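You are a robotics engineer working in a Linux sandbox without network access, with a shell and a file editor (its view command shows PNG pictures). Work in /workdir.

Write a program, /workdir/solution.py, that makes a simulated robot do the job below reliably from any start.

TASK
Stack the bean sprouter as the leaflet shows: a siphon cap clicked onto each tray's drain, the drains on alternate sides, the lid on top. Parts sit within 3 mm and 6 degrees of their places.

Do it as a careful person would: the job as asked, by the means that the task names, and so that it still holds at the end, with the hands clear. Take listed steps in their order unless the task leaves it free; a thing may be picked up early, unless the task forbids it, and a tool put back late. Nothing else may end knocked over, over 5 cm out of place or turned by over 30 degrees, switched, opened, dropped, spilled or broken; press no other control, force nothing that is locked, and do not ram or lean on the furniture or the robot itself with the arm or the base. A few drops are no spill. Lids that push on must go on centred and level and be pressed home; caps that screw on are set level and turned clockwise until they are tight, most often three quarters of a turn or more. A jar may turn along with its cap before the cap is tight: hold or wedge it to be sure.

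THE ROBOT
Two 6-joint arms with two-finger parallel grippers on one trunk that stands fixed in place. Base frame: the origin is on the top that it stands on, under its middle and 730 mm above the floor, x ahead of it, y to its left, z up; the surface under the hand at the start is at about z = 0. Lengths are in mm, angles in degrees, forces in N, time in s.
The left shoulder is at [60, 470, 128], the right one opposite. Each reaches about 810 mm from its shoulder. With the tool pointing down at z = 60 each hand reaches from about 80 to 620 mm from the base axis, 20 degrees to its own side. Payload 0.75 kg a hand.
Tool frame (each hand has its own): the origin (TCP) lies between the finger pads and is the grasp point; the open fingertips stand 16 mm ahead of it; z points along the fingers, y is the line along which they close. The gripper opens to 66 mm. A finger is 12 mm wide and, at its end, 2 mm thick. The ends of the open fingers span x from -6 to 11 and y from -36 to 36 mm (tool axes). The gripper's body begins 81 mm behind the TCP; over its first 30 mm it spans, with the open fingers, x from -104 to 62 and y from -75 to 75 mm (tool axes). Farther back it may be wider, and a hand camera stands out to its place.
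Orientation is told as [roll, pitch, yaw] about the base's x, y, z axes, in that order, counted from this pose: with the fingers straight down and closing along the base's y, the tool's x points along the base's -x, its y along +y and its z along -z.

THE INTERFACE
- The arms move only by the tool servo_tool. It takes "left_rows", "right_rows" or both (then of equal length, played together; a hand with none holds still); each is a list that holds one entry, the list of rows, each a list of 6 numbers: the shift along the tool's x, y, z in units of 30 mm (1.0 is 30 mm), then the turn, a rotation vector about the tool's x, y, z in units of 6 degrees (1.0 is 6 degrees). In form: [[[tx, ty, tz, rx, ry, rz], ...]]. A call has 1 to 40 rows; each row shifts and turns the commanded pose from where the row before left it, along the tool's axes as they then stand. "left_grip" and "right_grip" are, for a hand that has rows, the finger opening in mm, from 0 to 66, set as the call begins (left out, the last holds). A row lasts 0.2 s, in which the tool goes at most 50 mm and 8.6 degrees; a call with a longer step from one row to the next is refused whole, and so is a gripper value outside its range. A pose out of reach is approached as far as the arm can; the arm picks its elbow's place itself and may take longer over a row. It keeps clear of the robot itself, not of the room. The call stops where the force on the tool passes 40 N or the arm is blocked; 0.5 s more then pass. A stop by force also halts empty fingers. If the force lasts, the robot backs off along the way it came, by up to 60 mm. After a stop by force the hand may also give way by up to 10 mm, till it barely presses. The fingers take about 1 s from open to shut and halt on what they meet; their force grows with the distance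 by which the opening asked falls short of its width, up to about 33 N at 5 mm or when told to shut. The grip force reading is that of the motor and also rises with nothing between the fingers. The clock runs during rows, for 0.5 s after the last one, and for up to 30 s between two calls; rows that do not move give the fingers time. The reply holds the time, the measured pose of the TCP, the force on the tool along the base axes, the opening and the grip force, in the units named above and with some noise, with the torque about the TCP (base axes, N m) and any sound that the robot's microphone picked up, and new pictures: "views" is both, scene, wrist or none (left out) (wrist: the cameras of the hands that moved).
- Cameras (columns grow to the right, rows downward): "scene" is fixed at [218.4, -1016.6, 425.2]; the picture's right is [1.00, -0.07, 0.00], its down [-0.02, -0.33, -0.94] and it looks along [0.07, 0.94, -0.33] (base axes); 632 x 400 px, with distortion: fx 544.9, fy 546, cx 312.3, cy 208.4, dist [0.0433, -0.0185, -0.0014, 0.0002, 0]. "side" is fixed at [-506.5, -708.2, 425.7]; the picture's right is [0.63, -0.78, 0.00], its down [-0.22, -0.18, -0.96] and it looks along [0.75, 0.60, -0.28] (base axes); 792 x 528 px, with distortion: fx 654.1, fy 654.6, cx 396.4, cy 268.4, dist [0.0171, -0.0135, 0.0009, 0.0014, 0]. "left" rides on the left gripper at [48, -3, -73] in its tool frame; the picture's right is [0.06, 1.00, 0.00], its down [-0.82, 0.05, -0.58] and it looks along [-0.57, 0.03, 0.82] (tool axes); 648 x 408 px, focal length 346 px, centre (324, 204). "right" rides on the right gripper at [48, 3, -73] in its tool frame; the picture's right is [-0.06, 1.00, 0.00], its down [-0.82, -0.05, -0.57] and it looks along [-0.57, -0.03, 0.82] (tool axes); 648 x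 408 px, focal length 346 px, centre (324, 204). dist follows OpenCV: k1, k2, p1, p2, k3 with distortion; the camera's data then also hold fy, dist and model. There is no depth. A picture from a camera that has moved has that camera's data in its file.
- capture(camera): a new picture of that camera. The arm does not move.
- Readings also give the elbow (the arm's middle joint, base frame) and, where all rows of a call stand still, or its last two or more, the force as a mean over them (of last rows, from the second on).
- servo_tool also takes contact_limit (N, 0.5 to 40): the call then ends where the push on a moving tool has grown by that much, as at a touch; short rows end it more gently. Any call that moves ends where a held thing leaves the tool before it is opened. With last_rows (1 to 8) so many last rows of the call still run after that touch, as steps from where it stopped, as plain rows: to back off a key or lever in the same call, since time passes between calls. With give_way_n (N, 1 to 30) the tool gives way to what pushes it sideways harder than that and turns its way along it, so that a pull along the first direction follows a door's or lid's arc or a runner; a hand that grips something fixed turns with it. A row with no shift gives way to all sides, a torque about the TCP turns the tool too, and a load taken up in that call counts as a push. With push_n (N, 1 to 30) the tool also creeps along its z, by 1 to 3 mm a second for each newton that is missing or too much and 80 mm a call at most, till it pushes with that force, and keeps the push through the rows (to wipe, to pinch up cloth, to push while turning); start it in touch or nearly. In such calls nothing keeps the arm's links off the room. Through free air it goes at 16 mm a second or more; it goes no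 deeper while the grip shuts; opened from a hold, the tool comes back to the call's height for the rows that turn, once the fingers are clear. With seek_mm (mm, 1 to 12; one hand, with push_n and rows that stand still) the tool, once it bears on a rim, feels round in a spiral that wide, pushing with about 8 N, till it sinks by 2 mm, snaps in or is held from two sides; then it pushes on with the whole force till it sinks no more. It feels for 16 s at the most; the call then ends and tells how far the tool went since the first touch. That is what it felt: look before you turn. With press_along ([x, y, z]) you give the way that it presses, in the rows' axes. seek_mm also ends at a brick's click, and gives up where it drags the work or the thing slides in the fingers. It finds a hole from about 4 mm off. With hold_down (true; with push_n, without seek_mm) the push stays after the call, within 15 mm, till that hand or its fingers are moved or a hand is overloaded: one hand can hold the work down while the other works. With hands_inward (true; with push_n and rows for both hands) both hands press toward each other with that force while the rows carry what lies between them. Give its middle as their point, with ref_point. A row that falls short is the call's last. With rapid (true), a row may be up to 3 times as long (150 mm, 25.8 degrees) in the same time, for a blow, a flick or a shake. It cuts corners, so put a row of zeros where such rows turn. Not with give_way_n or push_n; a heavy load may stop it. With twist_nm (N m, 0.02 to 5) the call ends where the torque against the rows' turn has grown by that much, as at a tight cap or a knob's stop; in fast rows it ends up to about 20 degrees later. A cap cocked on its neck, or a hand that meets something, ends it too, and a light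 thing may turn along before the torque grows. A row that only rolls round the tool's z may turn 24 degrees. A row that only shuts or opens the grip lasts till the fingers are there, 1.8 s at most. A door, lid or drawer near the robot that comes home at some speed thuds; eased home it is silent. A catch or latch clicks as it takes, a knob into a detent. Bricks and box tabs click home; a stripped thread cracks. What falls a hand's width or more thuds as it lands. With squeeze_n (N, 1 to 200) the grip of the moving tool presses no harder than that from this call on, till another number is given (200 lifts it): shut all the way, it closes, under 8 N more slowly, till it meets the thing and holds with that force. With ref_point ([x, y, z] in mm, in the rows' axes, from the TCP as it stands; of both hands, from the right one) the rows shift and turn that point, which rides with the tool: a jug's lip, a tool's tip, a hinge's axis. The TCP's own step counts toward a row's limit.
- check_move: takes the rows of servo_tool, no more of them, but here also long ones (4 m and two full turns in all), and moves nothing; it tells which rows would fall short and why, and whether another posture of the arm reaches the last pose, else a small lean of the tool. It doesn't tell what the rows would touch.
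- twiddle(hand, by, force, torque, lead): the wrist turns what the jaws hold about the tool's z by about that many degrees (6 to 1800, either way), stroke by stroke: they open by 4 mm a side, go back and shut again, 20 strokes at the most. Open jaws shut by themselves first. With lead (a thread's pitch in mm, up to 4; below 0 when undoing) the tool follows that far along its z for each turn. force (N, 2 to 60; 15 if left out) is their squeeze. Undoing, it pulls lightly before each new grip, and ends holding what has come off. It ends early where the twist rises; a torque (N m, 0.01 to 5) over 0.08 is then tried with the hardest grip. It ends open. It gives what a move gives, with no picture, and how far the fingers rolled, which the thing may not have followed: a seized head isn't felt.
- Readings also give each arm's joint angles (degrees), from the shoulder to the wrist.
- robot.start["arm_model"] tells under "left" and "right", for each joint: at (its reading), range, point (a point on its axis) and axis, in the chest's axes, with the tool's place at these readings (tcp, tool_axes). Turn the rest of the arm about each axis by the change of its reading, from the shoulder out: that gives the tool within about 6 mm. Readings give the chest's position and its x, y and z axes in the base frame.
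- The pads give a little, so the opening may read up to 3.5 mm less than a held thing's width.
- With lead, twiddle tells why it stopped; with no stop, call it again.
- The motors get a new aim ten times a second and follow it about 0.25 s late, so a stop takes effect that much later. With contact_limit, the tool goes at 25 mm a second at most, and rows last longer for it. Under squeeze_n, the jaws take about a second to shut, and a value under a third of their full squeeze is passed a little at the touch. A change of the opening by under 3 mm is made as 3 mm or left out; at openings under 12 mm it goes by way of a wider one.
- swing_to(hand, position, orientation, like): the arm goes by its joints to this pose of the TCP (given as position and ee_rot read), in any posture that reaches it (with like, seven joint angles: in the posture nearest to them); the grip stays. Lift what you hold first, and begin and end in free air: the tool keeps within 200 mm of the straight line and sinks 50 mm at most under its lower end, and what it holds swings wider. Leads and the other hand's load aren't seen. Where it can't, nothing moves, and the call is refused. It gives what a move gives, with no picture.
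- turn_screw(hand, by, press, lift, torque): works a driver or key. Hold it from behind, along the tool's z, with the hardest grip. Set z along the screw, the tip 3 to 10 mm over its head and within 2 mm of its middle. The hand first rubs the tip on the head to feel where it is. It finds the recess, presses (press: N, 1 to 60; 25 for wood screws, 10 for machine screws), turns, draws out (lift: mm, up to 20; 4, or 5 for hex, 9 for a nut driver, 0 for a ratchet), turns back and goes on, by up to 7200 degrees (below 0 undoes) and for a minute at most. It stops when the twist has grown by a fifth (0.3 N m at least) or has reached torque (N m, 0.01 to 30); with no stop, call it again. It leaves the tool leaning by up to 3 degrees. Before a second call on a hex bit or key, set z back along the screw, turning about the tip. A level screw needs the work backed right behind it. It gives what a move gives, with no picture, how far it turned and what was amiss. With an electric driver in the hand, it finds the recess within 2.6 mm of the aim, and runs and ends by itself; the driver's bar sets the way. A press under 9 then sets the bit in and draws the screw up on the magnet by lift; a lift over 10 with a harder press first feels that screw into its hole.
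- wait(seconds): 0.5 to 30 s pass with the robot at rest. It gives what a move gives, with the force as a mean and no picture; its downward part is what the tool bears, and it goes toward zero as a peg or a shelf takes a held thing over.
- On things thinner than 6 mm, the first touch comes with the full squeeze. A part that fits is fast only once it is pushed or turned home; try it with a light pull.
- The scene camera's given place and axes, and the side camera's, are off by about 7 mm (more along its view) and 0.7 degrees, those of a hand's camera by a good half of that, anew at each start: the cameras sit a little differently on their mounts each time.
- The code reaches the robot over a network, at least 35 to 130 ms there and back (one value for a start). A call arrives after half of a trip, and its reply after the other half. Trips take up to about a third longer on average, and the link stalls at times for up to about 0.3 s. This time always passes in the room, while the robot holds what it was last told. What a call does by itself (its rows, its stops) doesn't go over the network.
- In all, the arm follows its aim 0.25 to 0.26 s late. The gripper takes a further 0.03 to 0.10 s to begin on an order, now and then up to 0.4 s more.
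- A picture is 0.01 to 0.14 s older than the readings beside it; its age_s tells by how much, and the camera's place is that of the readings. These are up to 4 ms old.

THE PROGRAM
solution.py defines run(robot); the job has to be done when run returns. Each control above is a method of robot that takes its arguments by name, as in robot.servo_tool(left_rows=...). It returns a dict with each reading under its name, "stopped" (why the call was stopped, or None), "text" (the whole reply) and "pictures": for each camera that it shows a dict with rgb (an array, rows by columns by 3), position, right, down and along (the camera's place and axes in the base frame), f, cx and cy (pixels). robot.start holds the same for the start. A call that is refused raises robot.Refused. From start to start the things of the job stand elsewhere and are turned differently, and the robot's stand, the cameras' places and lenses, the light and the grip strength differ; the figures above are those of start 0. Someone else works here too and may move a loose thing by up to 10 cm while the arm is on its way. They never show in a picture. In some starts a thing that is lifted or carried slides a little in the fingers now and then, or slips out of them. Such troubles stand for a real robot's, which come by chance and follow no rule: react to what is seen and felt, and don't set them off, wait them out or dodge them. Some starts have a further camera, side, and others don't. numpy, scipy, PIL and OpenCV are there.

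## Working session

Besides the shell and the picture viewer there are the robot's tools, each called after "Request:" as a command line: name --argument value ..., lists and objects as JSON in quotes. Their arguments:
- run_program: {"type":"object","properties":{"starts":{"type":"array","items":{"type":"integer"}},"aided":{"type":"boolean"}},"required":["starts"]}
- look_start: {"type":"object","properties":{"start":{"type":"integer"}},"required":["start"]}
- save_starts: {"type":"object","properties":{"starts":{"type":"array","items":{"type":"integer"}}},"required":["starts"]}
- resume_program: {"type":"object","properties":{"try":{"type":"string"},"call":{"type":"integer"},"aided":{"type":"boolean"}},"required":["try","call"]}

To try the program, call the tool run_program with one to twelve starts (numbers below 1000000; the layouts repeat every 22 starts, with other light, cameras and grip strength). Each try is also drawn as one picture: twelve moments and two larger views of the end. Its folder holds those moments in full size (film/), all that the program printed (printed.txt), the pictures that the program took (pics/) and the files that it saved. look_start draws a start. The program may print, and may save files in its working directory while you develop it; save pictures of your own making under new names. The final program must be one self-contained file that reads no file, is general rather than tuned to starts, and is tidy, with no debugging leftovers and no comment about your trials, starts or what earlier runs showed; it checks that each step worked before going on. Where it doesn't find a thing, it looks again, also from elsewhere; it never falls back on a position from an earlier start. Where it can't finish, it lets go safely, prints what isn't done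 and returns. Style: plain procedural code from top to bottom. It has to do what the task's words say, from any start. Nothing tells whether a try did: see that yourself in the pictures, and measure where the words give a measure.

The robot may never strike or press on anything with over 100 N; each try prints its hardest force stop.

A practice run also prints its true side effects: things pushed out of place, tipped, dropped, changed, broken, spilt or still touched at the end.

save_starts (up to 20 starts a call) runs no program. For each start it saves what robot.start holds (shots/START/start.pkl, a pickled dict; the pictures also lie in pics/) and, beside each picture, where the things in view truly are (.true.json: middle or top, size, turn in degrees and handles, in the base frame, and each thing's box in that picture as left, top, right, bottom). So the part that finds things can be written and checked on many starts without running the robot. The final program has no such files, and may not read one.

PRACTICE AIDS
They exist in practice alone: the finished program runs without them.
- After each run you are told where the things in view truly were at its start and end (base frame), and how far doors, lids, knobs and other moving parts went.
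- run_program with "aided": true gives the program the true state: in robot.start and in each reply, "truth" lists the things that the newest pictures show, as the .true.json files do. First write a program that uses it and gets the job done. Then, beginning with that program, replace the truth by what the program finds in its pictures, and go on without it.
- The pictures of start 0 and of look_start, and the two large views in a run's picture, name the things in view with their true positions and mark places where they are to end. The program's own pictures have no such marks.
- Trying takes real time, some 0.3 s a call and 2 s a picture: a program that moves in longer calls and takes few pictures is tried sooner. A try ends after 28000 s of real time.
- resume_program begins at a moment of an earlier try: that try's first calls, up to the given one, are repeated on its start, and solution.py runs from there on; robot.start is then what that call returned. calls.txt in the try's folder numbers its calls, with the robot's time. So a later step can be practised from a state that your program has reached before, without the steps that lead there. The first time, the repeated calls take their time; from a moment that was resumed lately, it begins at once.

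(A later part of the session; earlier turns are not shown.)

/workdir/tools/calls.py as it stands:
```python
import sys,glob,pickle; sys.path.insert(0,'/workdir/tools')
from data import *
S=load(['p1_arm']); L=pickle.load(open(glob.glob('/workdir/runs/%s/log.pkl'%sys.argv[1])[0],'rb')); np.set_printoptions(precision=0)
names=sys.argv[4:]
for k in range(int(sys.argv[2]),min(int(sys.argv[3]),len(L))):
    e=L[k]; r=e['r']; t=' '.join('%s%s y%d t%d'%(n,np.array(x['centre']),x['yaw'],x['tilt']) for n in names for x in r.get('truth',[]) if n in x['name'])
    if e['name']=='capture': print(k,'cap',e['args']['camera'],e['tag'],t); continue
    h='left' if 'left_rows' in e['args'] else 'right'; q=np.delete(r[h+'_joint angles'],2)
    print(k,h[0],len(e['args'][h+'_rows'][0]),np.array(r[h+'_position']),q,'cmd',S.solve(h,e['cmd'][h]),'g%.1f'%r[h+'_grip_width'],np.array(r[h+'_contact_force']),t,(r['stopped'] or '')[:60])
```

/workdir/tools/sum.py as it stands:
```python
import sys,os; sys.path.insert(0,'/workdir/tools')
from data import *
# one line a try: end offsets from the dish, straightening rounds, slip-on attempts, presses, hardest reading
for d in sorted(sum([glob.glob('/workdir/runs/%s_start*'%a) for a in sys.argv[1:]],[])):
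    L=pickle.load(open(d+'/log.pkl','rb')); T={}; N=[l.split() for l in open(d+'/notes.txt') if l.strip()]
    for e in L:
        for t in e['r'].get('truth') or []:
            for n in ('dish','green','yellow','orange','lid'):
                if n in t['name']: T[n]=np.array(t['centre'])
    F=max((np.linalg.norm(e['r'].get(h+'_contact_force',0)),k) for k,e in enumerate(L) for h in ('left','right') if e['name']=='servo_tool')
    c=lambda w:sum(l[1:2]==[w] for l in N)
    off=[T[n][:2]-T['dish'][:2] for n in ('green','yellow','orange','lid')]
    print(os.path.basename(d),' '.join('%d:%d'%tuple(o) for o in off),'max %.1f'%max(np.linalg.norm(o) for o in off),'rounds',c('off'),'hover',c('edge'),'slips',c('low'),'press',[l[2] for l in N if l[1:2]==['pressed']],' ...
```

```bash
cd /workdir && export OMP_NUM_THREADS=1; cp tmp/final_051.py solution.py; python3 tools/sum.py 053; for d in runs/053_*; do echo $d; grep -E " (base|off) " $d/notes.txt | sed 's/base .*T\[/T[/' | cut -c1-80 | tr '\n' ';'; echo; done
```

```text
053_start131 0:0 -1:0 0:0 0:1 max 1.0 rounds 6 hover 4 slips 4 press ['7', '0', '3', '3'] F 40@170 retry 3
053_start180 1:0 1:1 0:1 1:0 max 1.4 rounds 2 hover 3 slips 3 press ['3', '3', '3'] F 30@388 retry 1
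053_start197 1:1 1:1 0:1 1:1 max 1.4 rounds 4 hover 3 slips 3 press ['3', '2', '3'] F 33@415 retry 2
053_start203 1:1 2:0 2:1 3:0 max 3.0 rounds 5 hover 3 slips 3 press ['3', '3', '4'] F 35@80 retry 1
053_start208 0:1 1:1 2:2 1:1 max 2.8 rounds 1 hover 4 slips 4 press ['3', '5', '3'] F 36@458 retry 1
053_start230 1:1 2:2 2:1 1:1 max 2.8 rounds 1 hover 4 slips 4 press ['3', '4', '2'] F 36@293 retry 0
runs/053_start131
453 T[172. 24.] -2:0 -2:0 -2:-1 0:-1 z177;477 T[172. 24.] -1:1 -1:2 -1:3 -1:1 z174;477 off [-0.8 -0. 0. ];505 T[171. 24.] 0:1 0:0 0:1 0:1 z174;505 off [-0.9 -0.1 0. ];534 T[171. 24.] 0:0 0:0 0:1 0:1 z174;534 off [-1.3 0.1 0. ];576 T[171. 24.] 1:-1 1:-1 2:-1 3:-1 z178;600 T[171. 24.] 0:0 0:2 0:2 1:2 z174;600 off [0. 1.2 0. ];625 T[171. 24.] 0:0 1:0 1:0 1:-1 z174;625 off [ 0.6 -0.9 0. ];649 T[172. 24.] 0:0 -1:0 0:0 0:1 z174;649 off [0.2 0.7 0. ];
runs/053_start180
429 T[250. 29.] 1:0 1:1 1:2 1:3 z176;456 T[250. 29.] 1:0 1:1 1:1 1:1 z174;456 off [-0.4 0.8 0. ];481 T[250. 29.] 1:0 1:1 0:1 1:0 z174;481 off [ 0.2 -0.5 0. ];
runs/053_start197
406 T[173. 23.] 1:-2 0:-2 0:-3 -1:-2 z176;435 T[173. 23.] 1:0 2:1 1:1 1:2 z174;435 off [-0.8 1.4 0. ];454 T[173. 23.] 1:0 2:0 2:0 2:1 z174;454 off [0.7 0.3 0. ];499 T[173. 23.] 1:0 1:2 1:1 1:1 z174;515 T[173. 23.] 1:1 1:0 1:1 1:0 z174;515 off [ 0.5 -0.7 0. ];538 T[173. 23.] 1:1 1:1 0:1 1:1 z174;538 off [0. 0.6 0. ];
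runs/053_start203
397 T[234. -24.] 1:-1 2:-2 1:-3 2:-3 z174;423 T[234. -24.] 1:1 1:0 0:1 1:0 z174;423 off [ 0.3 -0.8 0. ];449 T[234. -24.] 1:1 2:0 1:1 1:0 z174;449 off [ 0.2 -0.7 0. ];497 T[234. -24.] -1:-1 -2:-2 -3:-3 -2:-3 z175;519 T[234. -24.] 1:0 2:-1 2:0 2:-1 z174;519 off [-0.1 -1. 0. ];542 T[234. -24.] 1:0 2:0 2:0 3:0 z174;542 off [ 0.7 -0.1 0. ];566 T[234. -24.] 1:1 2:0 2:1 3:0 z174;566 off [ 0.4 -0. 0. ];
runs/053_start208
447 T[206. 12.] 0:0 0:-1 0:0 0:0 z174;475 T[206. 12.] 0:1 1:1 2:2 1:1 z174;475 off [-0.4 -0. 0. ];
runs/053_start230
415 T[206. 12.] 1:-1 2:-1 3:-2 3:-1 z176;439 T[206. 12.] 1:1 2:2 2:1 1:1 z174;439 off [0.2 0.5 0. ];
```

```bash
cd /workdir && export OMP_NUM_THREADS=1; python3 tools/calls.py 053_start203 446 456 lid; python3 tools/calls.py 053_start197 451 460 lid; python3 tools/calls.py 053_start131 531 541 lid; awk '$1>=135 && $1<=200' runs/053_start131/notes.txt | cut -c1-200; python3 tools/calls.py 053_start131 157 173
```

```text
446 r 2 [235. -19. 204.] [ 68.  25.  59.   1.  94. -18.] cmd [ 68.  25.  59.   2.  95. -18.] g14.9 [2. 1. 1.] lid[235. -23. 175.] y-95 t0 
447 r 2 [235. -20. 204.] [ 68.  25.  59.   1.  95. -18.] cmd [ 68.  24.  59.   2.  95. -18.] g14.9 [ 0. -1. -4.] lid[235. -24. 176.] y-95 t0 
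448 r 5 [235. -20. 205.] [ 68.  25.  59.   1.  95. -18.] cmd [ 68.  24.  59.   2.  95. -18.] g36.0 [-3. -8. -8.] lid[235. -24. 174.] y-95 t0 
449 cap left set lid lid[235. -24. 174.] y-95 t0
450 r 5 [236. -20. 206.] [ 68.  25.  59.   1.  95. -18.] cmd [ 68.  24.  59.   2.  95. -18.] g0.0 [ 1.  3. -1.] lid[231. -24. 174.] y-95 t0 
451 cap left set lid lid[231. -24. 174.] y-95 t0
452 l 29 [266. 474. 247.] [ -0. -27. 113.  -1.  97.   3.] cmd [ -0. -28. 112.   2.  97.  -4.] g66.0 [11. -1.  8.] lid[231. -24. 174.] y-95 t0 
453 r 5 [235. -20. 208.] [ 68.  25.  59.   1.  95. -18.] cmd [ 68.  24.  59.   2.  95. -18.] g0.0 [ 0.  2. -0.] lid[231. -24. 174.] y-95 t0 
454 r 25 [ 270. -468.  248.] [  0. -29. 113.   0.  94.  -1.] cmd [  0. -29. 113.  -0.  94.  -1.] g0.0 [12.  1.  7.] lid[231. -24. 174.] y-95 t0 
455 r 5 [ 270. -468.  248.] [  0. -29. 113.   0.  95.  -1.] cmd [  0. -29. 113.  -0.  94.  -1.] g66.0 [ 1.  1. -2.] lid[231. -24. 174.] y-95 t0 
451 r 2 [173.  22. 207.] [ 76.  32.  47.   3. 101.  17.] cmd [ 75.  32.  47.   3. 101.  17.] g15.1 [ -7. -24. -11.] lid[175.  24. 177.] y57 t2 
452 r 2 [173.  22. 208.] [ 76.  32.  47.   3. 101.  17.] cmd [ 75.  31.  47.   3. 101.  17.] g15.1 [ -4. -13. -10.] lid[175.  23. 179.] y57 t2 
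453 r 5 [174.  22. 208.] [ 76.  32.  47.   3. 101.  17.] cmd [ 75.  31.  47.   3. 101.  17.] g36.1 [ 3. 14.  5.] lid[175.  24. 174.] y57 t0 
454 cap left set lid lid[175.  24. 174.] y57 t0
455 r 5 [174.  22. 209.] [ 76.  32.  47.   3. 101.  17.] cmd [ 75.  31.  47.   3. 101.  17.] g0.0 [-2. -6. -6.] lid[173.  25. 174.] y57 t0 
456 cap left set lid lid[173.  25. 174.] y57 t0
457 l 40 [282. 415. 326.] [ 17. -22.  93.  -3. 108.   9.] cmd [  1. -30. 113.  -0.  96.   3.] g65.6 [11. -4.  8.] lid[173.  25. 174.] y57 t0 
458 l 22 [265. 474. 249.] [ -2. -29. 113.   1.  96.  -4.] cmd [  1. -30. 113.  -0.  96.   3.] g65.6 [10.  1.  7.] lid[173.  25. 174.] y57 t0 
459 r 5 [174.  22. 213.] [ 76.  32.  46.   3. 101.  17.] cmd [ 75.  31.  47.   3. 101.  17.] g0.0 [ 1.  2. -0.] lid[173.  25. 174.] y57 t0 
531 r 2 [171.  26. 207.] [ 77.  36.  41.   2. 106.  16.] cmd [ 76.  34.  41.   2. 105.  16.] g15.2 [-1. -4. -7.] lid[173.  27. 181.] y58 t2 
532 r 2 [172.  26. 207.] [ 77.  36.  41.   2. 106.  16.] cmd [ 76.  34.  41.   2. 105.  16.] g15.2 [-1. -2. -6.] lid[173.  27. 181.] y58 t2 
533 r 5 [172.  26. 208.] [ 77.  36.  41.   2. 106.  17.] cmd [ 76.  34.  41.   2. 105.  16.] g36.3 [ 3. 12.  3.] lid[171.  25. 174.] y59 t0 
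534 cap left set lid lid[171.  25. 174.] y59 t0
535 r 5 [172.  25. 208.] [ 77.  36.  41.   2. 106.  16.] cmd [ 76.  34.  41.   2. 105.  16.] g15.2 [1. 9. 2.] lid[172.  24. 174.] y58 t0 
536 cap left set lid lid[172.  24. 174.] y58 t0
537 r 2 [173.  31. 209.] [ 77.  37.  38.   2. 106.  16.] cmd [ 77.  39.  36.   2. 108.  16.] g0.0 [ 7. 29. 12.] lid[173.  23. 174.] y58 t0 stopped in row 2 (right hand): the held thing left the tool;
538 r 5 [173.  29. 211.] [ 77.  36.  39.   2. 106.  16.] cmd [ 77.  37.  38.   2. 106.  17.] g0.0 [2. 6. 1.] lid[173.  23. 174.] y58 t0 
539 r 29 [ 269. -466.  248.] [ -2. -28. 113.   4.  96.  -5.] cmd [  0. -29. 113.   2.  95.  -2.] g0.0 [10.  1.  8.] lid[173.  23. 174.] y58 t0 
540 r 5 [ 268. -467.  248.] [ -3. -28. 113.   4.  96.  -5.] cmd [  0. -29. 113.   2.  95.  -2.] g66.0 [ 7. -1.  4.] lid[173.  23. 174.] y58 t0 
138 above cap [ 0.2 -0. -1.6] axis 2 'vote 1.14' 0.79
143 grip cap1 17.2 [-0.9 0.1 0.8]
145 in hand 0 [ 0. 0. -0.1 -0. 0.9 0. ] 0.9 0.46
145 spin 11 1
148 edge -0.7
148 tray [-2. -1.8 2. 0. 0.1 0.1] 1.0 0.12
148 hole [ 0.5 -0. 0. ]
152 aim [-0.3 1. 5.9] T[-1.2 0.2 6.5] t0
154 low [ 0.5 0.2 -7.3] T[ 0.8 -0.8 -6.5] t1
158 tray [ 0.2 0.2 2.3 -0.1 0. 0. ] 1.0 0.15
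158 hole None
158 on drain right [-0.5 0.5 0. ] T[ 0.8 0.2 -14.5] t0
170 !! snap
170 pressed 7 [ 2.2 -3.1 -6.1] {'' 'snap'} [1.1 9.4 39.0] None T[ 0.8 -0.8 -15.5] t5
171 !! stopped in row 1 right hand: the force on the tool passed its limit at 40 N the reading
171 >> Trying again: the right arm was stopped: stopped in row 1 right hand: the force on the tool passed its limit at 40 N the readings are from after the stop; the commanded pose is now the measured
176 tray [ 0.7 0.2 2.3 -0. 0.1 0. ] 1.0 0.54
176 hole None
176 on drain right [ 0.5 -0.8 0. ] T[ -0.2 0.2 -15.5] t0
180 pressed 0 [-0.7 -2.2 -4.4] {'' 'snap'} [-1.1 -4.5 2.3] None T[ -0.2 0.2 -15.5] t0
181 == stack the yellow tray
185 look yellow [-0.5 -0.1 0.4 -0.2 0.2 -0.1] 1.0 0.87 2.5
185 plan left 24 [ 0. 53.5 35. ] 0 3
188 above [ 0.8 -0.6 0.2 0.1 -0.2 0.2] 0.98 0.28
196 grip yellow 2.3 [-1.2 0.6 -0.4]
198 ref [ 1.3 0.8 -0.5 0.2 -0. -0.1] 0.99 0.99
200 part [ 3.2 0.9 36.4 -1.2 -0.1 0. ] 0.91 'gap 37.7'
157 r 2 [144. -17. 140.] [  79.   21.   78.    2.   80. -163.] cmd [  79.   19.   78.    2.   80. -164.] g28.1 [ 5. 20.  4.]  
158 cap right press green 
159 r 7 [147. -16. 107.] [  78.   23.   82.    2.   75. -164.] cmd [  78.   23.   82.    3.   75. -164.] g0.0 [-0.  3.  6.]  
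160 r 2 [147. -17. 101.] [  78.   23.   83.    2.   74. -164.] cmd [  78.   23.   83.    3.   74. -164.] g0.0 [1. 3. 6.]  
161 r 5 [147. -18.  94.] [  78.   24.   83.    2.   74. -164.] cmd [  78.   24.   83.    3.   74. -164.] g0.0 [0. 0. 3.]  
162 r 5 [147. -18.  92.] [  78.   24.   83.    2.   74. -164.] cmd [  78.   24.   83.    3.   74. -164.] g0.0 [ -2. -10.   1.]  
163 r 3 [147. -18.  92.] [  78.   24.   83.    2.   74. -164.] cmd [  78.   25.   83.    3.   74. -164.] g0.0 [-1. -3.  9.]  
164 r 3 [148. -19.  92.] [  78.   24.   83.    2.   74. -164.] cmd [  78.   25.   83.    3.   74. -164.] g0.0 [ 0.  0. 14.]  
165 r 3 [148. -19.  91.] [  78.   24.   83.    2.   74. -164.] cmd [  78.   26.   83.    3.   74. -164.] g0.0 [ 1.  1. 17.]  
166 r 3 [148. -19.  91.] [  78.   24.   83.    2.   74. -164.] cmd [  78.   26.   84.    3.   74. -164.] g0.0 [ 1.  6. 23.]  
167 r 3 [148. -19.  91.] [  78.   24.   83.    2.   74. -164.] cmd [  78.   27.   84.    3.   74. -164.] g0.0 [ 4. 18. 30.]  
168 r 3 [148. -19.  91.] [  78.   24.   83.    2.   74. -164.] cmd [  78.   27.   84.    2.   74. -164.] g0.0 [ 1. 11. 32.]  
169 r 3 [148. -19.  91.] [  78.   24.   83.    2.   74. -164.] cmd [  78.   28.   85.    2.   74. -164.] g0.0 [ 1.  6. 34.]  
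170 r 3 [148. -19.  90.] [  78.   24.   83.    2.   74. -164.] cmd [  78.   28.   85.    2.   74. -164.] g0.0 [ 1.  9. 39.]  
171 r 11 [148. -19.  91.] [  78.   24.   83.    2.   74. -164.] cmd [  78.   19.   77.    3.   82. -164.] g0.3 [0. 2. 1.]  stopped in row 1 (right hand): the force on the tool passed 
172 r 40 [ 312. -393.  240.] [ 15. -18. 106.   3.  92. -36.] cmd [  0. -29. 113.   2.  95.  -2.] g0.0 [12.  5.  5.]  
```

```bash
cd /workdir && cmp solution.py tmp/final_051.py && echo same; ls src tmp/src_v12; diff -r src tmp/src_v12; wc -l solution.py; cat src/p6_steps.py
```

```text
same
src:
dev.py
p1_arm.py
p2_plan.py
p3_vision.py
p4_survey.py
p4b_caps.py
p5_move.py
p6_steps.py
x_cap.py
x_lid.py
x_nest.py
x_press.py
x_probe.py
x_relid.py
x_slip.py
x_straight.py
x_survey.py
x_sysid.py
x_tilt.py

tmp/src_v12:
dev.py
p1_arm.py
p2_plan.py
p3_vision.py
p4_survey.py
p4b_caps.py
p5_move.py
p6_steps.py
x_cap.py
x_lid.py
x_nest.py
x_press.py
x_probe.py
x_relid.py
x_slip.py
x_straight.py
x_survey.py
x_sysid.py
x_tilt.py
diff -r src/p6_steps.py tmp/src_v12/p6_steps.py
382c382
<     for within in (.7, .7, .8, .9, 1.1, 1.3, 1.5):
---
>     for _ in range(4):
396c396
<         if np.linalg.norm((lid - middle)[:2, 3]) < within and gap(level(middle, goal[2, 3]), lid) < SEATED:
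---
>         if np.linalg.norm((lid - middle)[:2, 3]) < 1.1 and gap(level(middle, goal[2, 3]), lid) < SEATED:
2082 solution.py


# ---------------------------------------------------------------- looking for things

SURVEY = [(380, -390, -20, 15, 360), (370, -420, -90, 20, 350), (190, -390, -120, 25, 340), (260, -200, -90, 20, 330),
          (400, -120, 10, 15, 330), (300, -30, 20, 30, 360), (330, -180, 45, 25, 360), (230, 0, 90, 30, 350),
          (240, -10, 150, 25, 330), (160, -160, 180, 20, 340), (310, -370, 130, 10, 330)]


def views_from(hand, poses):
    """Pictures from those of the poses to which there is a free way."""
    views = []
    for pose in poses:
        if find_way(hand, pose):
            go(hand, pose)
            views.append(look(hand))
    go(hand, park(hand))
    return views


def sweep(hand, turned=0):
    """Pictures of this hand's half of the table."""
    side = SIDE[hand]
    return views_from(hand, [view_pose(hand, (x, y * side, 20), bearing * side + turned, slant, distance)
                             for x, y, bearing, slant, distance in SURVEY])


def views_round(hand, place):
    """Pictures of a place from three sides."""
    poses = [pose for pose, _, _ in viewpoints(hand, place, (15, 30), 340, obstacles(hand), 12)]
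    chosen = sorted(poses, key=lambda pose: travel(hand, pose))[:1]
    while 0 < len(chosen) < 3:
        chosen.append(max(poses, key=lambda pose: min(np.linalg.norm(pose - other) for other in chosen)))
    return views_from(hand, chosen)


def look_at(hand, target, slants, distance, cost=lambda sight: 0):
    """A picture of the target from the viewpoint that is best for the cost, a free sight and the way to it."""
    boxes, options = obstacles(hand), []
    for pose, _, _ in viewpoints(hand, target, slants, distance, boxes):
        sight = unit(carry(pose, MOUNT[hand][:3, 3]) - target)
        blocked = max(0, 11 - distances(target + np.arange(27, distance, 4)[:, None] * sight, boxes).min())
        options.append((cost(sight) + 100 * blocked + travel(hand, pose) + whim(40), pose))
    if not options:
        raise Retry('the %s hand has no room to look' % hand)
    go(hand, min(options, key=lambda option: option[0])[1])
    return look(hand)


def nearer_hand(place):
    return 'left' if place[1] > 0 else 'right'


def loose_caps():
    return [name for name in CAPS if name in where]


def tidy(pose):
    """A cap's pose with a small lean taken for a fault of the eye."""
    axis = pose[:3, 2]
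    return cap_frame(pose[:3, 3], posture(pose) * UP if posture(pose) else unit(axis * [1, 1, abs(axis[2]) > .17]))


def note_caps(views):
    """Notes the caps in the views that are not known yet. True if all are known then."""
    tray = stack[-1]
    if tray in TRAYS and tray not in capped:
        offsets = [cap_offset(view, where[tray]) for view in views if in_picture(view, carry(where[tray], DRAIN))]
        offsets = [offset for offset in offsets if offset is not None]
        if offsets and np.linalg.norm(np.median(offsets, 0)) < 6:
            capped.append(tray)
    for place in red_places(views):
        names = [name for name in CAPS if name not in where]
        known = [where[name][:3, 3] for name in loose_caps()] + [carry(where[name], DRAIN) for name in capped]
        if len(known) < 3 and all(np.linalg.norm((place - other)[:2]) > 15 for other in known):
            found = fit_cap(views, place)
            if found and all(np.linalg.norm(found[0][:3, 3] - other) > 15 for other in known):
                where[names[0]] = tidy(found[0])
    return len(loose_caps()) + len(capped) >= 3


def move_stack(pose):
    """Notes a new place for the stack, from the pose of its top part."""
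    change = level(pose, 0) @ inverse(level(where[stack[-1]], 0))
    for name in stack:
        where[name] = change @ where[name]


def note_box(views, name):
    """Notes a tray's, the dish's or the lid's new pose, on the table or on the stack. True if the views show it."""
    old = where[name]
    near = (np.linalg.norm(GRID[..., :2] - old[:2, 3], axis=2) < 260).astype(np.float32)
    twin = {'dish': 'lid', 'lid': 'dish'}.get(name)
    heights = [old[2, 3]] if name in stack else [0, 15, where[stack[-1]][2, 3] + TOP[stack[-1]]]
    areas = [blank_out(near, where[twin], 75, 55) if twin and z < 20 else near for z in heights]
    score, _, fits = max((find_box(views, name, area, (20, 20, 8, 8, 8, 10), z) for area, z in zip(areas, heights)),
                         key=lambda found: found[0])
    if not fits:
        return False
    pose = facing(max(fits, key=merit)['pose'], old)
    if name in TRAYS and name not in capped and sprout_side(views, name, pose) < 0:
        pose = pose @ turn(2, 180)
    note('found', name, pose[:3, 3], heading(pose[:3, 0]), lean(pose), score)
    if name in stack:
        move_stack(pose)
    else:
        where[name] = level(pose, 0) if lean(pose) < 4 and pose[2, 3] < 6 else pose
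    return True


def find_again(name):
    """Looks for a lost thing round its last place, then all over the table."""
    place = where[name][:3, 3]
    hand, views = nearer_hand(place - [0, 60 * name.startswith('cap'), 0]), []
    if name.startswith('cap'):
        del where[name]
    for stage in range(3):
        views += views_round(hand, place + 10 * UP) if stage == 0 else sweep(hand if stage == 1 else OTHER[hand])
        if name == 'rack':
            return note_rack(views, np.linalg.norm(GRID - place, axis=2) < 200)
        if note_box(views, name) if name in TOP else note_caps(views):
            return None
    if name in TOP and name not in stack:
        raise GiveUp('the %s is nowhere to be seen' % name)
    return None


def miss(name):
    """Gives the present step up, as a thing is not where it should be."""
    lost.append(name)
    raise Retry('%s is not where it was' % name)


def expect_nothing_moved():
    if lost:
        raise Retry('%s has moved' % lost[0])


def survey(_):
    """Looks over the whole table, and once more from other sides if a part does not show."""
    views = []
    for turned in (0, 15):
        views += sweep('left', turned) + sweep('right', turned)
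        where.clear()
        make_sense_of(views)
        missing = [name for name in TOP if name not in where]
        if not missing and note_caps(views):
            break
    lost.clear()
    if missing:
        raise GiveUp('not found: ' + ', '.join(missing))


# ---------------------------------------------------------------- taking and letting go

def holds(hand):
    size = arm[hand]['size']
    return max(size - 4, .6) < opening(hand) < size + 2.5


def take(hand, name, grasp, width, size, pose):
    """Goes down from just above the grasp, shuts the fingers and lifts; pose is the thing's."""
    check(hand, settle(hand, raised(grasp, 22), 1.5, 3))
    slide(hand, raised(grasp, 2), width)
    check(hand, settle(hand, grasp, 1.2, 3))
    set_grip(hand, 0)
    arm[hand].update(size=size, width=width)
    note('grip', name, opening(hand), to_steps(inverse(grasp) @ tool(hand))[:3])
    if not holds(hand):
        miss(name)
    where[name] = pose
    arm[hand].update(load=name, held=inverse(tool(hand)) @ pose)
    slide(hand, raised(tool(hand), 25))


def let_go(hand, width):
    where[arm[hand]['load']] = tool(hand) @ arm[hand]['held']
    arm[hand]['load'] = None
    set_grip(hand, width)
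    slide(hand, raised(tool(hand), 35))


def put_down(hand, goal):
    """Sets the load down from just above its goal."""
    name, pose = arm[hand]['load'], goal @ inverse(arm[hand]['held'])
    slide(hand, over(hand, pose, 8))
    lower(hand, pose[2, 3] - 1)
    ease_off(hand)
    let_go(hand, min(arm[hand]['width'], opening(hand) + 18))
    where[name] = shift(*where[name][:2, 3] - goal[:2, 3], 0) @ goal


def drop_off(hand):
    """Lowers the load onto whatever is below it and lets go."""
    name, boxes = arm[hand]['load'], obstacles(hand)
    points, depth = carry(tool(hand), np.vstack([load_points(hand), hand_points(opening(hand))])), 0
    while min(distances(points - depth * UP, boxes).min(), points[:, 2].min() - depth) > 1:
        depth += 1
    follow(hand, line(hand, tool(hand), raised(tool(hand), -depth)), 8.)
    lost.append(name)
    let_go(hand, opening(hand) + 18)


def clear_hand(hand):
    """Puts back what the hand holds, or notes it as lost where it fell, and parks the hand."""
    state, name = arm[hand], arm[hand]['load']
    if name:
        set_grip(hand, 0)
        place, spins = where[name][:3, 3], range(0, 360, 30) if name.startswith('cap') else [0]
        goals = (shift(*place) @ turn(2, spin) @ shift(*-place) @ where[name] for spin in spins)
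        goal = next((goal for goal in goals if find_way(hand, raised(goal, 30) @ inverse(state['held']))), None)
        if not holds(hand):
            where[name], state['load'] = level(tool(hand) @ state['held'], 0), None
            lost.append(name)
        elif goal is None:
            drop_off(hand)
        else:
            go(hand, raised(goal, 30) @ inverse(state['held']), 20.)
            put_down(hand, goal)
    if np.linalg.norm(tool(hand)[:3, 3] - park(hand)[:3, 3]) > 25:
        if state['grip'] == 0 and opening(hand) > .6:
            set_grip(hand, opening(hand) + 14)
        go(hand, park(hand))
    if state['grip'] < 66:
        set_grip(hand, 66)


# ---------------------------------------------------------------- trays and lid

SEATED = 4.3


def seats_of(name):
    """A tray's drain has to be on the other side than the one below. The first goes the way round that suits all."""
    pose = seat(name, where[BELOW[name]])
    if name != 'green':
        return [pose @ turn(2, 180)] + [pose] * (name == 'lid')

    def ease(first):
        layers = [raised(first, 40 * k) @ turn(2, 180 * k) for k in range(3)]
        scores = [plan_carry(nearer_hand(where[tray][:3, 3]), tray, [layers[k]], dict(zip(TRAYS[:k], layers)))[0]
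                  for k, tray in enumerate(TRAYS)]
        drain = carry(layers[2], DRAIN)
        press = max((score for score, _, _ in ways_to_press(drain)), default=-60)
        stretch = np.linalg.norm(drain[:2] - [60, -470])
        return sum(scores) + 2 * min(scores) + 3 * press - max(0, stretch - 480) / 3

    return [max((pose, pose @ turn(2, 180)), key=ease)]


def plan_box(name):
    """Looks at a tray or the lid. Gives the hand, the grasp and the seat for it."""
    seats, hand = seats_of(name), nearer_hand(where[name][:3, 3])
    favoured = [hand] + [eye for eye, _ in poor_viewpoints]
    hand = max(HANDS, key=lambda other: plan_carry(other, name, seats)[0] + 8 * favoured.count(other))
    view = look_at(hand, where[name][:3, 3] + 20 * UP, (15, 30), 310)
    fit = fit_box(view, name, where[name], (15, 15, .3 if where[name][2, 3] < 3 else 2, .5, .5, 8), (45, 24, 12, 6))
    if not fit or fit['match'] < .5:
        miss(name)
    note('look', name, to_steps(inverse(where[name]) @ fit['pose']), round(fit['match'], 2), round(fit['whole'], 2), '%.1f' % sprout_side([view], name, fit['pose']))
    where[name] = fit['pose']
    if name in TRAYS and sprout_side([view], name, fit['pose']) < -.5:
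        where[name] = where[name] @ turn(2, 180)
    expect_nothing_moved()
    score, grasp, goal = plan_carry(hand, name, seats)
    if grasp is None:
        raise Retry('no grasp takes the %s to its seat' % name)
    note('plan', hand, '%.0f' % score, (grasp @ PAD)[:3, 3], '%.0f' % lean(grasp @ DOWN), thickness(name, grasp))
    return hand, grasp, goal


def take_box(hand, name, grasp):
    """Takes a tray or the lid, after a last look from just above it."""
    go(hand, raised(where[name] @ grasp, 45))
    fit = fit_box(look(hand), name, where[name], (8, 8, 2, 1, 1, 4), (20, 10, 6))
    note('above', fit and (to_steps(inverse(where[name]) @ fit['pose']), round(fit['match'], 2), round(fit['whole'], 2)))
    if not fit or fit['match'] < .4 or np.linalg.norm(fit['pose'][:3, 3] - where[name][:3, 3]) > 9:
        miss(name)
    expect_nothing_moved()
    take(hand, name, where[name] @ grasp, thickness(name, grasp) + 30, thickness(name, grasp), where[name])


def watch_pose(eye, name, holder):
    """Where the idle hand goes to see the other one, whose tool is at the holder's pose, set a part on the stack."""
    lower_pose = where[BELOW[name]]
    target = lower_pose[:3, 3] + 40 * UP
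    other_hand = np.vstack([carry(raised(holder, z), hand_points(40)) for z in (0, 45)])

    def cost(viewpoint):
        pose, bearing, slant = viewpoint
        beside = np.abs(carry(inverse(lower_pose) @ pose, MOUNT[eye][:3, 3])[:2]) - [75, 55]
        grazing = np.clip(np.minimum(beside + 20, 65 - beside), 0, 25).sum()
        room = distances(other_hand, as_boxes(arm_boxes(eye, pose))).min()
        behind = abs(wrap(bearing - heading(holder[:3, 3] - target))) * (name != 'lid')
        tried = sum(max(0, 200 - np.linalg.norm(pose[:3, 3] - place)) for _, place in poor_viewpoints)
        return (grazing + behind / 8 + abs(slant - 45) / 2 + max(0, 15 - in_range(solve(eye, pose)))
                + 2 * max(0, 30 - room) + tried / 8 + whim(4))

    options = viewpoints(eye, target, (35, 45, 55), 320, obstacles(eye, other_at=holder), 33 if name == 'lid' else 27)
    pose = next((pose for pose, _, _ in sorted(options, key=cost)[:6] if find_way(eye, pose)), None)
    if pose is None:
        raise Retry('the %s hand has no room to watch' % eye)
    return pose


def shun_viewpoint(eye):
    """Notes that this hand's camera saw badly from here, so that another viewpoint or the other hand is tried."""
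    poor_viewpoints.append((eye, tool(eye)[:3, 3]))


def wiggle(hand, goal, radius):
    """Takes the load round its goal in a spiral that dies away."""
    share = np.linspace(0, 1, 41)[1:]
    sizes = radius * np.minimum(1, np.minimum(4 * share, 2.2 * (1 - share)))
    path = [goal @ shift(size * np.cos(angle), size * np.sin(angle), 0) @ turn(2, .3 * size * np.sin(angle * 5 / 3))
            for size, angle in zip(sizes, 8 * np.pi * share)]
    check(hand, follow(hand, [solve(hand, pose @ inverse(arm[hand]['held'])) for pose in path], 2.))


def gap(goal, pose):
    """How far the highest corner stands above its seat, or the middle beside it."""
    off = inverse(goal) @ pose
    return max(carry(off, ring(75, 55, 5, 0, 2))[:, 2].max(), np.linalg.norm(off[:2, 3]) - 1)
< truncated lines 377-419 >
...camera sees the lid."""
    usual = facing(seat('lid', where['orange']), lid)
    rise = lid[2, 3] - usual[2, 3]
    green = fit_outline(view, 'green', raised(where['green'], rise), (5, 5, .05, .02, .02, 1), (12, 6))
    if green is None:
        return level(lid, lid[2, 3])
    guess = level(green['pose'], rise)
    dish = fit_outline(view, 'dish', guess, (1, 1, .05, .02, .02, .5), ()) or green
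    note('  base', [(f['pose'][:2, 3], round(f['match'], 2)) for f in (green, dish)], shear())
    return level(shift(*(guess[:3, 3] + 2 * dish['pose'][:3, 3]) / 3 - usual[:3, 3]) @ usual, lid[2, 3])


def straighten(hand, goal):
    """Each seat has some play. Swaying the lid, just clear of its seat, about the stack's middle lines the trays up."""
    state, eye = arm[hand], OTHER[hand]
    middle = stack_middle(look(eye), goal)
    for within in (.7, .7, .8, .9, 1.1, 1.3, 1.5):
        set_grip(hand, 0)
        z = min(watch(hand)[2, 3], goal[2, 3])
        for sway in (3, -2, 1, 0):
            pose = level(middle, z + 2) @ shift(sway, sway, 0)
            check(hand, settle(hand, pose @ inverse(state['held']), .7, 6, .4))
        ease_off(hand)
        set_grip(hand, state['size'] + 20)
        view = look(eye)
        lid = fit_part(view, 'lid', middle)
        if lid is None:
            break
        middle = stack_middle(view, lid)
        note('  off', (lid - middle)[:3, 3])
        if np.linalg.norm((lid - middle)[:2, 3]) < within and gap(level(middle, goal[2, 3]), lid) < SEATED:
            break
    return level(middle, goal[2, 3])


def covered(name):
    """Whether something lies on this part of the stack."""
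    return name in stack and any(where[other][2, 3] > where[name][2, 3] + 20 for other in TOP
                                 if np.linalg.norm((where[other] - where[name])[:2, 3]) < 70)


def stack_up(name):
    """Sets a tray or the lid on the stack, while the other hand's camera guides it and checks its seat."""
    free_caps()
    hand, grasp, goal = plan_box(name)
    eye, below = OTHER[hand], BELOW[name]
    go(eye, watch_pose(eye, name, goal @ grasp))
    take_box(hand, name, grasp)
    DEV['tag'] = 'ref ' + name
    fit = fit_outline(look(eye), below, where[below], (8, 8, 3, .15, .15, 5))
    DEV['tag'] = 'set ' + name
    if not fit or fit['match'] < (.2 if covered(below) else .4):
        shun_viewpoint(eye)
        miss(below)
    note('ref', to_steps(inverse(where[below]) @ fit['pose']), round(fit['match'], 2), round(fit['whole'], 2))
    goal = DEV['goal'] = facing(seat(name, fit['pose']), goal)
    move_stack(fit['pose'])
    go(hand, raised(goal, 32) @ inverse(arm[hand]['held']))
    watch(hand)
    nest(hand, goal)
    if name == 'lid':
        goal = straighten(hand, goal)
    let_go(hand, arm[hand]['size'] + 22)
    DEV['tag'] = 'after ' + name
    pose = fit_part(look(eye), name, where[name])
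    DEV['tag'] = ''
    if pose is None:
        shun_viewpoint(eye)
        miss(name)
    if gap(goal, pose) > SEATED:
        where[name] = pose
        raise Retry('the %s has not stayed in its seat' % name)
    where[name] = facing(seat(name, where[below]), goal)
    stack.append(name)
    move_stack(pose)
    sounds.clear()


# ---------------------------------------------------------------- caps

def inspect_cap(name):
    """Looks at a cap's end from close by, to be sure of its place and of where its mouth is."""
    pose = where[name]
    view = look_at(nearer_hand(pose[:3, 3] - [0, 60, 0]), pose[:3, 3], (25, 40, 52), 200,
                   lambda sight: -600 * min(abs(sight @ pose[:3, 2]), .8))
    fits = cap_fits([view], pose)
    if not fits:
        miss(name)
    seen, vote = blend(fits, pose, (3, 3, 3, 4, 4, 4)), bore_vote(fits[0])
    note('inspect', name, pose[:3, 3], to_steps(inverse(pose) @ seen), 'vote %.2f' % vote, round(fits[0]['match'], 2))
    where[name] = tidy(cap_frame(seen[:3, 3], seen[:3, 2] * (-1 if vote < 0 else 1)))
    expect_nothing_moved()


def take_cap(hand, name, width, grasp, cap):
    """Takes a cap, after a last look from just above it."""
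    set_grip(hand, width)
    go(hand, raised(grasp, 35))
    fits = cap_fits([look(hand)], cap)
    seen = blend(fits, cap, (3, 3, 3, 5, 5, 5))
    note('above cap', seen[:3, 3] - cap[:3, 3], 'axis %.0f' % lean(inverse(cap) @ seen), fits and ('vote %.2f' % bore_vote(fits[0]), round(fits[0]['match'], 2)))
    if not fits or lean(inverse(cap) @ seen) > 12 or bore_vote(fits[0]) < -.5:
        miss(name)
    expect_nothing_moved()
    move = shift(*seen[:3, 3] - cap[:3, 3])
    take(hand, name, move @ grasp, width, 23 if abs(grasp[:3, 1] @ cap[:3, 2]) > .7 else 18, move @ cap)


def see_held_cap(hand):
    """A picture from the hand, by which the cap's pose between the fingers is brought up to date."""
    state, view = arm[hand], look(hand)
    if not holds(hand):
        raise Retry('the cap has left the fingers')
    for pivot, least in ((0, .35), (25, .6), (-25, .6)):
        guess = tool_of(view) @ PAD @ turn(1, pivot) @ inverse(PAD) @ state['held']
        fit = fit_outline(view, 'cap', guess, (3, .5, 3, 1, 8, 1), (24, 12, 6, 4))
        note('  in hand', pivot, fit and (to_steps(inverse(state['held']) @ state['mount'] @ fit['seen']), round(fit['match'], 2), round(fit['whole'], 2)))
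        if fit and fit['match'] > least:
            state['held'] = state['mount'] @ fit['seen']
            break
    return view


def cap_edge(view):
    """The picture row at which the held cap's top ends between the fingers."""
    state = arm[view['hand']]
    middle = project(view, carry(inverse(state['mount']) @ state['held'], CAP_LENGTH / 2 * UP))
    red = pixels(mask_of(view, 'cap'), middle + np.stack(np.meshgrid(np.arange(-5, 6.), np.arange(60.)), -1))
    return middle[1] + red.mean(1).sum()


def move_cap(hand, name, width, grasp, cap, goal):
    """Takes a cap and sets it down on the table in another pose."""
    take_cap(hand, name, width, grasp, cap)
    go(hand, raised(goal, 30) @ inverse(arm[hand]['held']), 20.)
    DEV['tag'] = 'put'
    see_held_cap(hand)
    DEV['tag'] = ''
    expect_nothing_moved()
    put_down(hand, goal)
    where[name] = tidy(where[name])


def see_tray(view, tray):
    """Notes the stack's place from a picture of the top tray's drain end, and gives that tray's pose."""
    if arm[view['hand']]['load']:
        view['masks']['open'] = hide(view, mask_of(view, 'open'), load_points(view['hand']))
    fit = fit_outline(view, tray, where[tray], (8, 8, 2, .5, .5, 3), (40, 20, 10, 6))
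    note('  tray', fit and (to_steps(inverse(where[tray]) @ fit['pose']), round(fit['match'], 2), round(fit['whole'], 2)))
    if not fit or fit['match'] < .4:
        miss(tray)
    offset = hole_offset(view, fit['pose'])
    note('  hole', offset)
    pose = fit['pose'] if offset is None else fit['pose'] @ shift(*offset)
    move_stack(pose)
    return pose


def slip_on(tray):
    """Slips the held cap over the tray's drain and lets go."""
    state, name, lifted = arm['right'], arm['right']['load'], tool('right')
    mouth, edge, doubted = shift(0, 0, -CAP_LENGTH / 2), None, False
    for aside in ((0, 0), (0, 0), (0, 0), (2, 0), (-2, 0), (0, 2), (0, -2)):
        if edge is None:
            DEV['tag'] = 'lifted'
            edge = cap_edge(see_held_cap('right'))
            room, goal = best_spin(where[tray] @ shift(*DRAIN), state['held'], obstacles('right'))
            note('  spin', '%.0f' % room, '%.0f' % lean(goal @ inverse(state['held']) @ DOWN))
            if room < 2:
                raise Retry('the cap has turned in the fingers')
            go('right', raised(goal, 55) @ inverse(state['held'] @ mouth))
        DEV['tag'] = 'hover ' + tray
        view = look('right')
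        DEV['tag'] = 'slip ' + tray
        note('  edge %.1f' % (cap_edge(view) - edge))
        doubted = not doubted and abs(cap_edge(view) - edge) > 4
        if doubted or not holds('right'):
            go('right', lifted)
            edge = None
            continue
        goal[:3, 3] = carry(see_tray(view, tray), DRAIN)
        expect_nothing_moved()
        pose = goal @ shift(*aside, 0) @ inverse(state['held'] @ mouth)
        slide('right', raised(pose, 10))
        check('right', settle('right', over('right', pose, 6), .8, 16, .25))
        note('  aim', (tool('right') @ state['held'] @ mouth)[:3, 3] - goal[:3, 3], cap_truth(tray))
        stopped = lower('right', pose[2, 3] - 6)
        for _ in range(2):
            if not stopped and tool('right')[2, 3] > pose[2, 3] - 7:
                stopped = bear_down('right', 4)
        note('  low', (tool('right') @ state['held'] @ mouth)[:3, 3] - goal[:3, 3], cap_truth(tray))
        if tool('right')[2, 3] < pose[2, 3] - 5:
            capped.append(tray)
            state['load'] = None
            del where[name]
            set_grip('right', 28)
            return slide('right', raised(tool('right'), 50))
        check('right', stopped)
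        slide('right', raised(pose, 55))
    raise Retry('the cap does not go over the drain')


def next_move(name, placed=None):
    """Hand and plan of the move that brings a cap nearer to standing free on its mouth; None if there is none."""
    later = obstacles('right', [name], {'tower': where['dish']}, park('left'))
    for hand in ('right', 'left'):
        boxes = obstacles(hand, [name], placed, park(OTHER[hand]))
        plan = hand == 'right' and plan_standing(name, boxes, later) or plan_laying(hand, name, boxes, later)
        if plan:
            return hand, plan
    return None


def free_caps():
    """Moves the caps that the grown stack would wall in."""
    for name in loose_caps():
        if not next_move(name, {'tower': where['dish']}) and next_move(name):
            inspect_cap(name)
            move = next_move(name)
            if move:
                clear_hand(OTHER[move[0]])
                move_cap(move[0], name, *move[1])
            for hand in HANDS:
                clear_hand(hand)


def bring_cap(tray):
    """Gets a loose cap to stand on its mouth, takes it from above and slips it over the tray's drain."""
    if not loose_caps():
        note_caps(sweep('right', 15) + sweep('left', 15))

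    def ease(name):
        grasps = cap_grasps(name, [0, 20, -20], obstacles('right', [name]))
        in_tray = any(np.linalg.norm((where[name] - where[other])[:2, 3]) < 55 for other in TRAYS)
        return (grasps[0][0] if grasps else -20) + 100 * in_tray + 10 * posture(where[name])

    name = next((name for name in sorted(loose_caps(), key=ease, reverse=True)
                 if plan_fitting(name, tray, obstacles('right', [name])) or next_move(name)), None)
    if name is None:
        raise GiveUp('no loose cap is within reach')
    inspect_cap(name)
    for _ in range(4):
        plan = plan_fitting(name, tray, obstacles('right', [name], other_at=park('left')))
        move = ('right', plan) if plan else next_move(name)
        if not move:
            break
        clear_hand(OTHER[move[0]])
        if plan:
            take_cap('right', name, *plan)
            return slip_on(tray)
        move_cap(move[0], name, *move[1])
    raise Retry('there is no way to take the cap')


def press_cap(tray):
    """Presses the cap on the drain home with the shut fingertips."""
    expected = carry(where[tray], DRAIN)
    ways = ways_to_press(expected)
    if not ways:
        raise Retry('no hand has room to press the cap')
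    _, hand, pose = max(ways, key=lambda way: way[0])
    clear_hand(OTHER[hand])
    go(hand, raised(pose, 45))
    DEV['tag'] = 'press ' + tray
    view = look(hand)
    seen = see_tray(view, tray)
    offset = cap_offset(view, seen)
    note('  on drain', hand, offset, cap_truth(tray))
    if offset is None or np.linalg.norm(offset) > 8:
        capped.remove(tray)
        name = next(name for name in CAPS if name not in where)
        where[name] = shift(*expected)
        miss(name)
    pose = shift(*carry(seen, DRAIN + offset) - expected) @ pose
    slide(hand, raised(pose, 10), 0)
    check(hand, settle(hand, raised(pose, 6), 1.2, 6, .3))
    stopped = lower(hand, pose[2, 3] - 5)
    for depth in range(8):
        if stopped or 'snap' in ' '.join(sounds):
            break
        stopped = bear_down(hand, 4)
    note('  pressed', depth, (tool(hand) - pose)[:3, 3], set(sounds), reading[hand + '_contact_force'], reading['stopped'], cap_truth(tray))
    slide(hand, raised(pose, 45))
    DEV['tag'] = ''
    if 'snap' not in ' '.join(sounds):
        raise Retry('the cap has not clicked')


def fit_siphon(tray):
    if tray not in capped:
        bring_cap(tray)
    press_cap(tray)


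# ---------------------------------------------------------------- the job

def hands_in_turn():
    """The hands in the order in which they can best be parked."""
    return sorted(HANDS, key=lambda hand: (not find_way(hand, park(hand)), bool(arm[hand]['load']),
                                           not find_way(hand, park(hand), [16])))


def persist(step, name, tries=12):
    """Does a step, and begins it anew, with empty hands and all lost things found, when it goes wrong."""
    setbacks.clear()
    poor_viewpoints.clear()
    while len(setbacks) < tries:
        try:
            for hand in hands_in_turn():
                clear_hand(hand)
            while lost:
                lost.sort(key=lambda other: other in stack)
                if lost[0] in where and not covered(lost[0]):
                    find_again(lost[0])
                lost[:] = [other for other in lost if other != lost[0]]
            return step(name)
        except (Retry, robot.Refused, ValueError, cv2.error) as trouble:
            print('Trying again: %s.' % trouble)
            setbacks.append(trouble)
    raise GiveUp('it went wrong %d times' % tries)


def withdraw(hand):
    """Empties the hand and takes it away, as far as that can be done."""
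    for way_out in (clear_hand, drop_off, clear_hand):
        try:
            if way_out is clear_hand or arm[hand]['load']:
                way_out(hand)
        except (Retry, robot.Refused) as trouble:
            print('While letting go: %s.' % trouble)


def run(given):
    global robot
    robot = given
    begin_arms()
    steps = [('find the parts', survey, None)]
    for tray in TRAYS:
        steps.append(('stack the %s tray' % tray, stack_up, tray))
        steps.append(('click a cap into the %s tray' % tray, fit_siphon, tray))
    steps += [('put the lid on', stack_up, 'lid'), ('clear the hands', lambda _: None, None)]
    for done, (_, step, name) in enumerate(steps):
        try:
            note('==', _)
            persist(step, name)
        except GiveUp as reason:
            for hand in hands_in_turn():
                withdraw(hand)
            print('Giving up: %s. Not done: %s.' % (reason, '; '.join(words for words, _, _ in steps[done:])))
            return
    print('The sprouter is stacked.')
```

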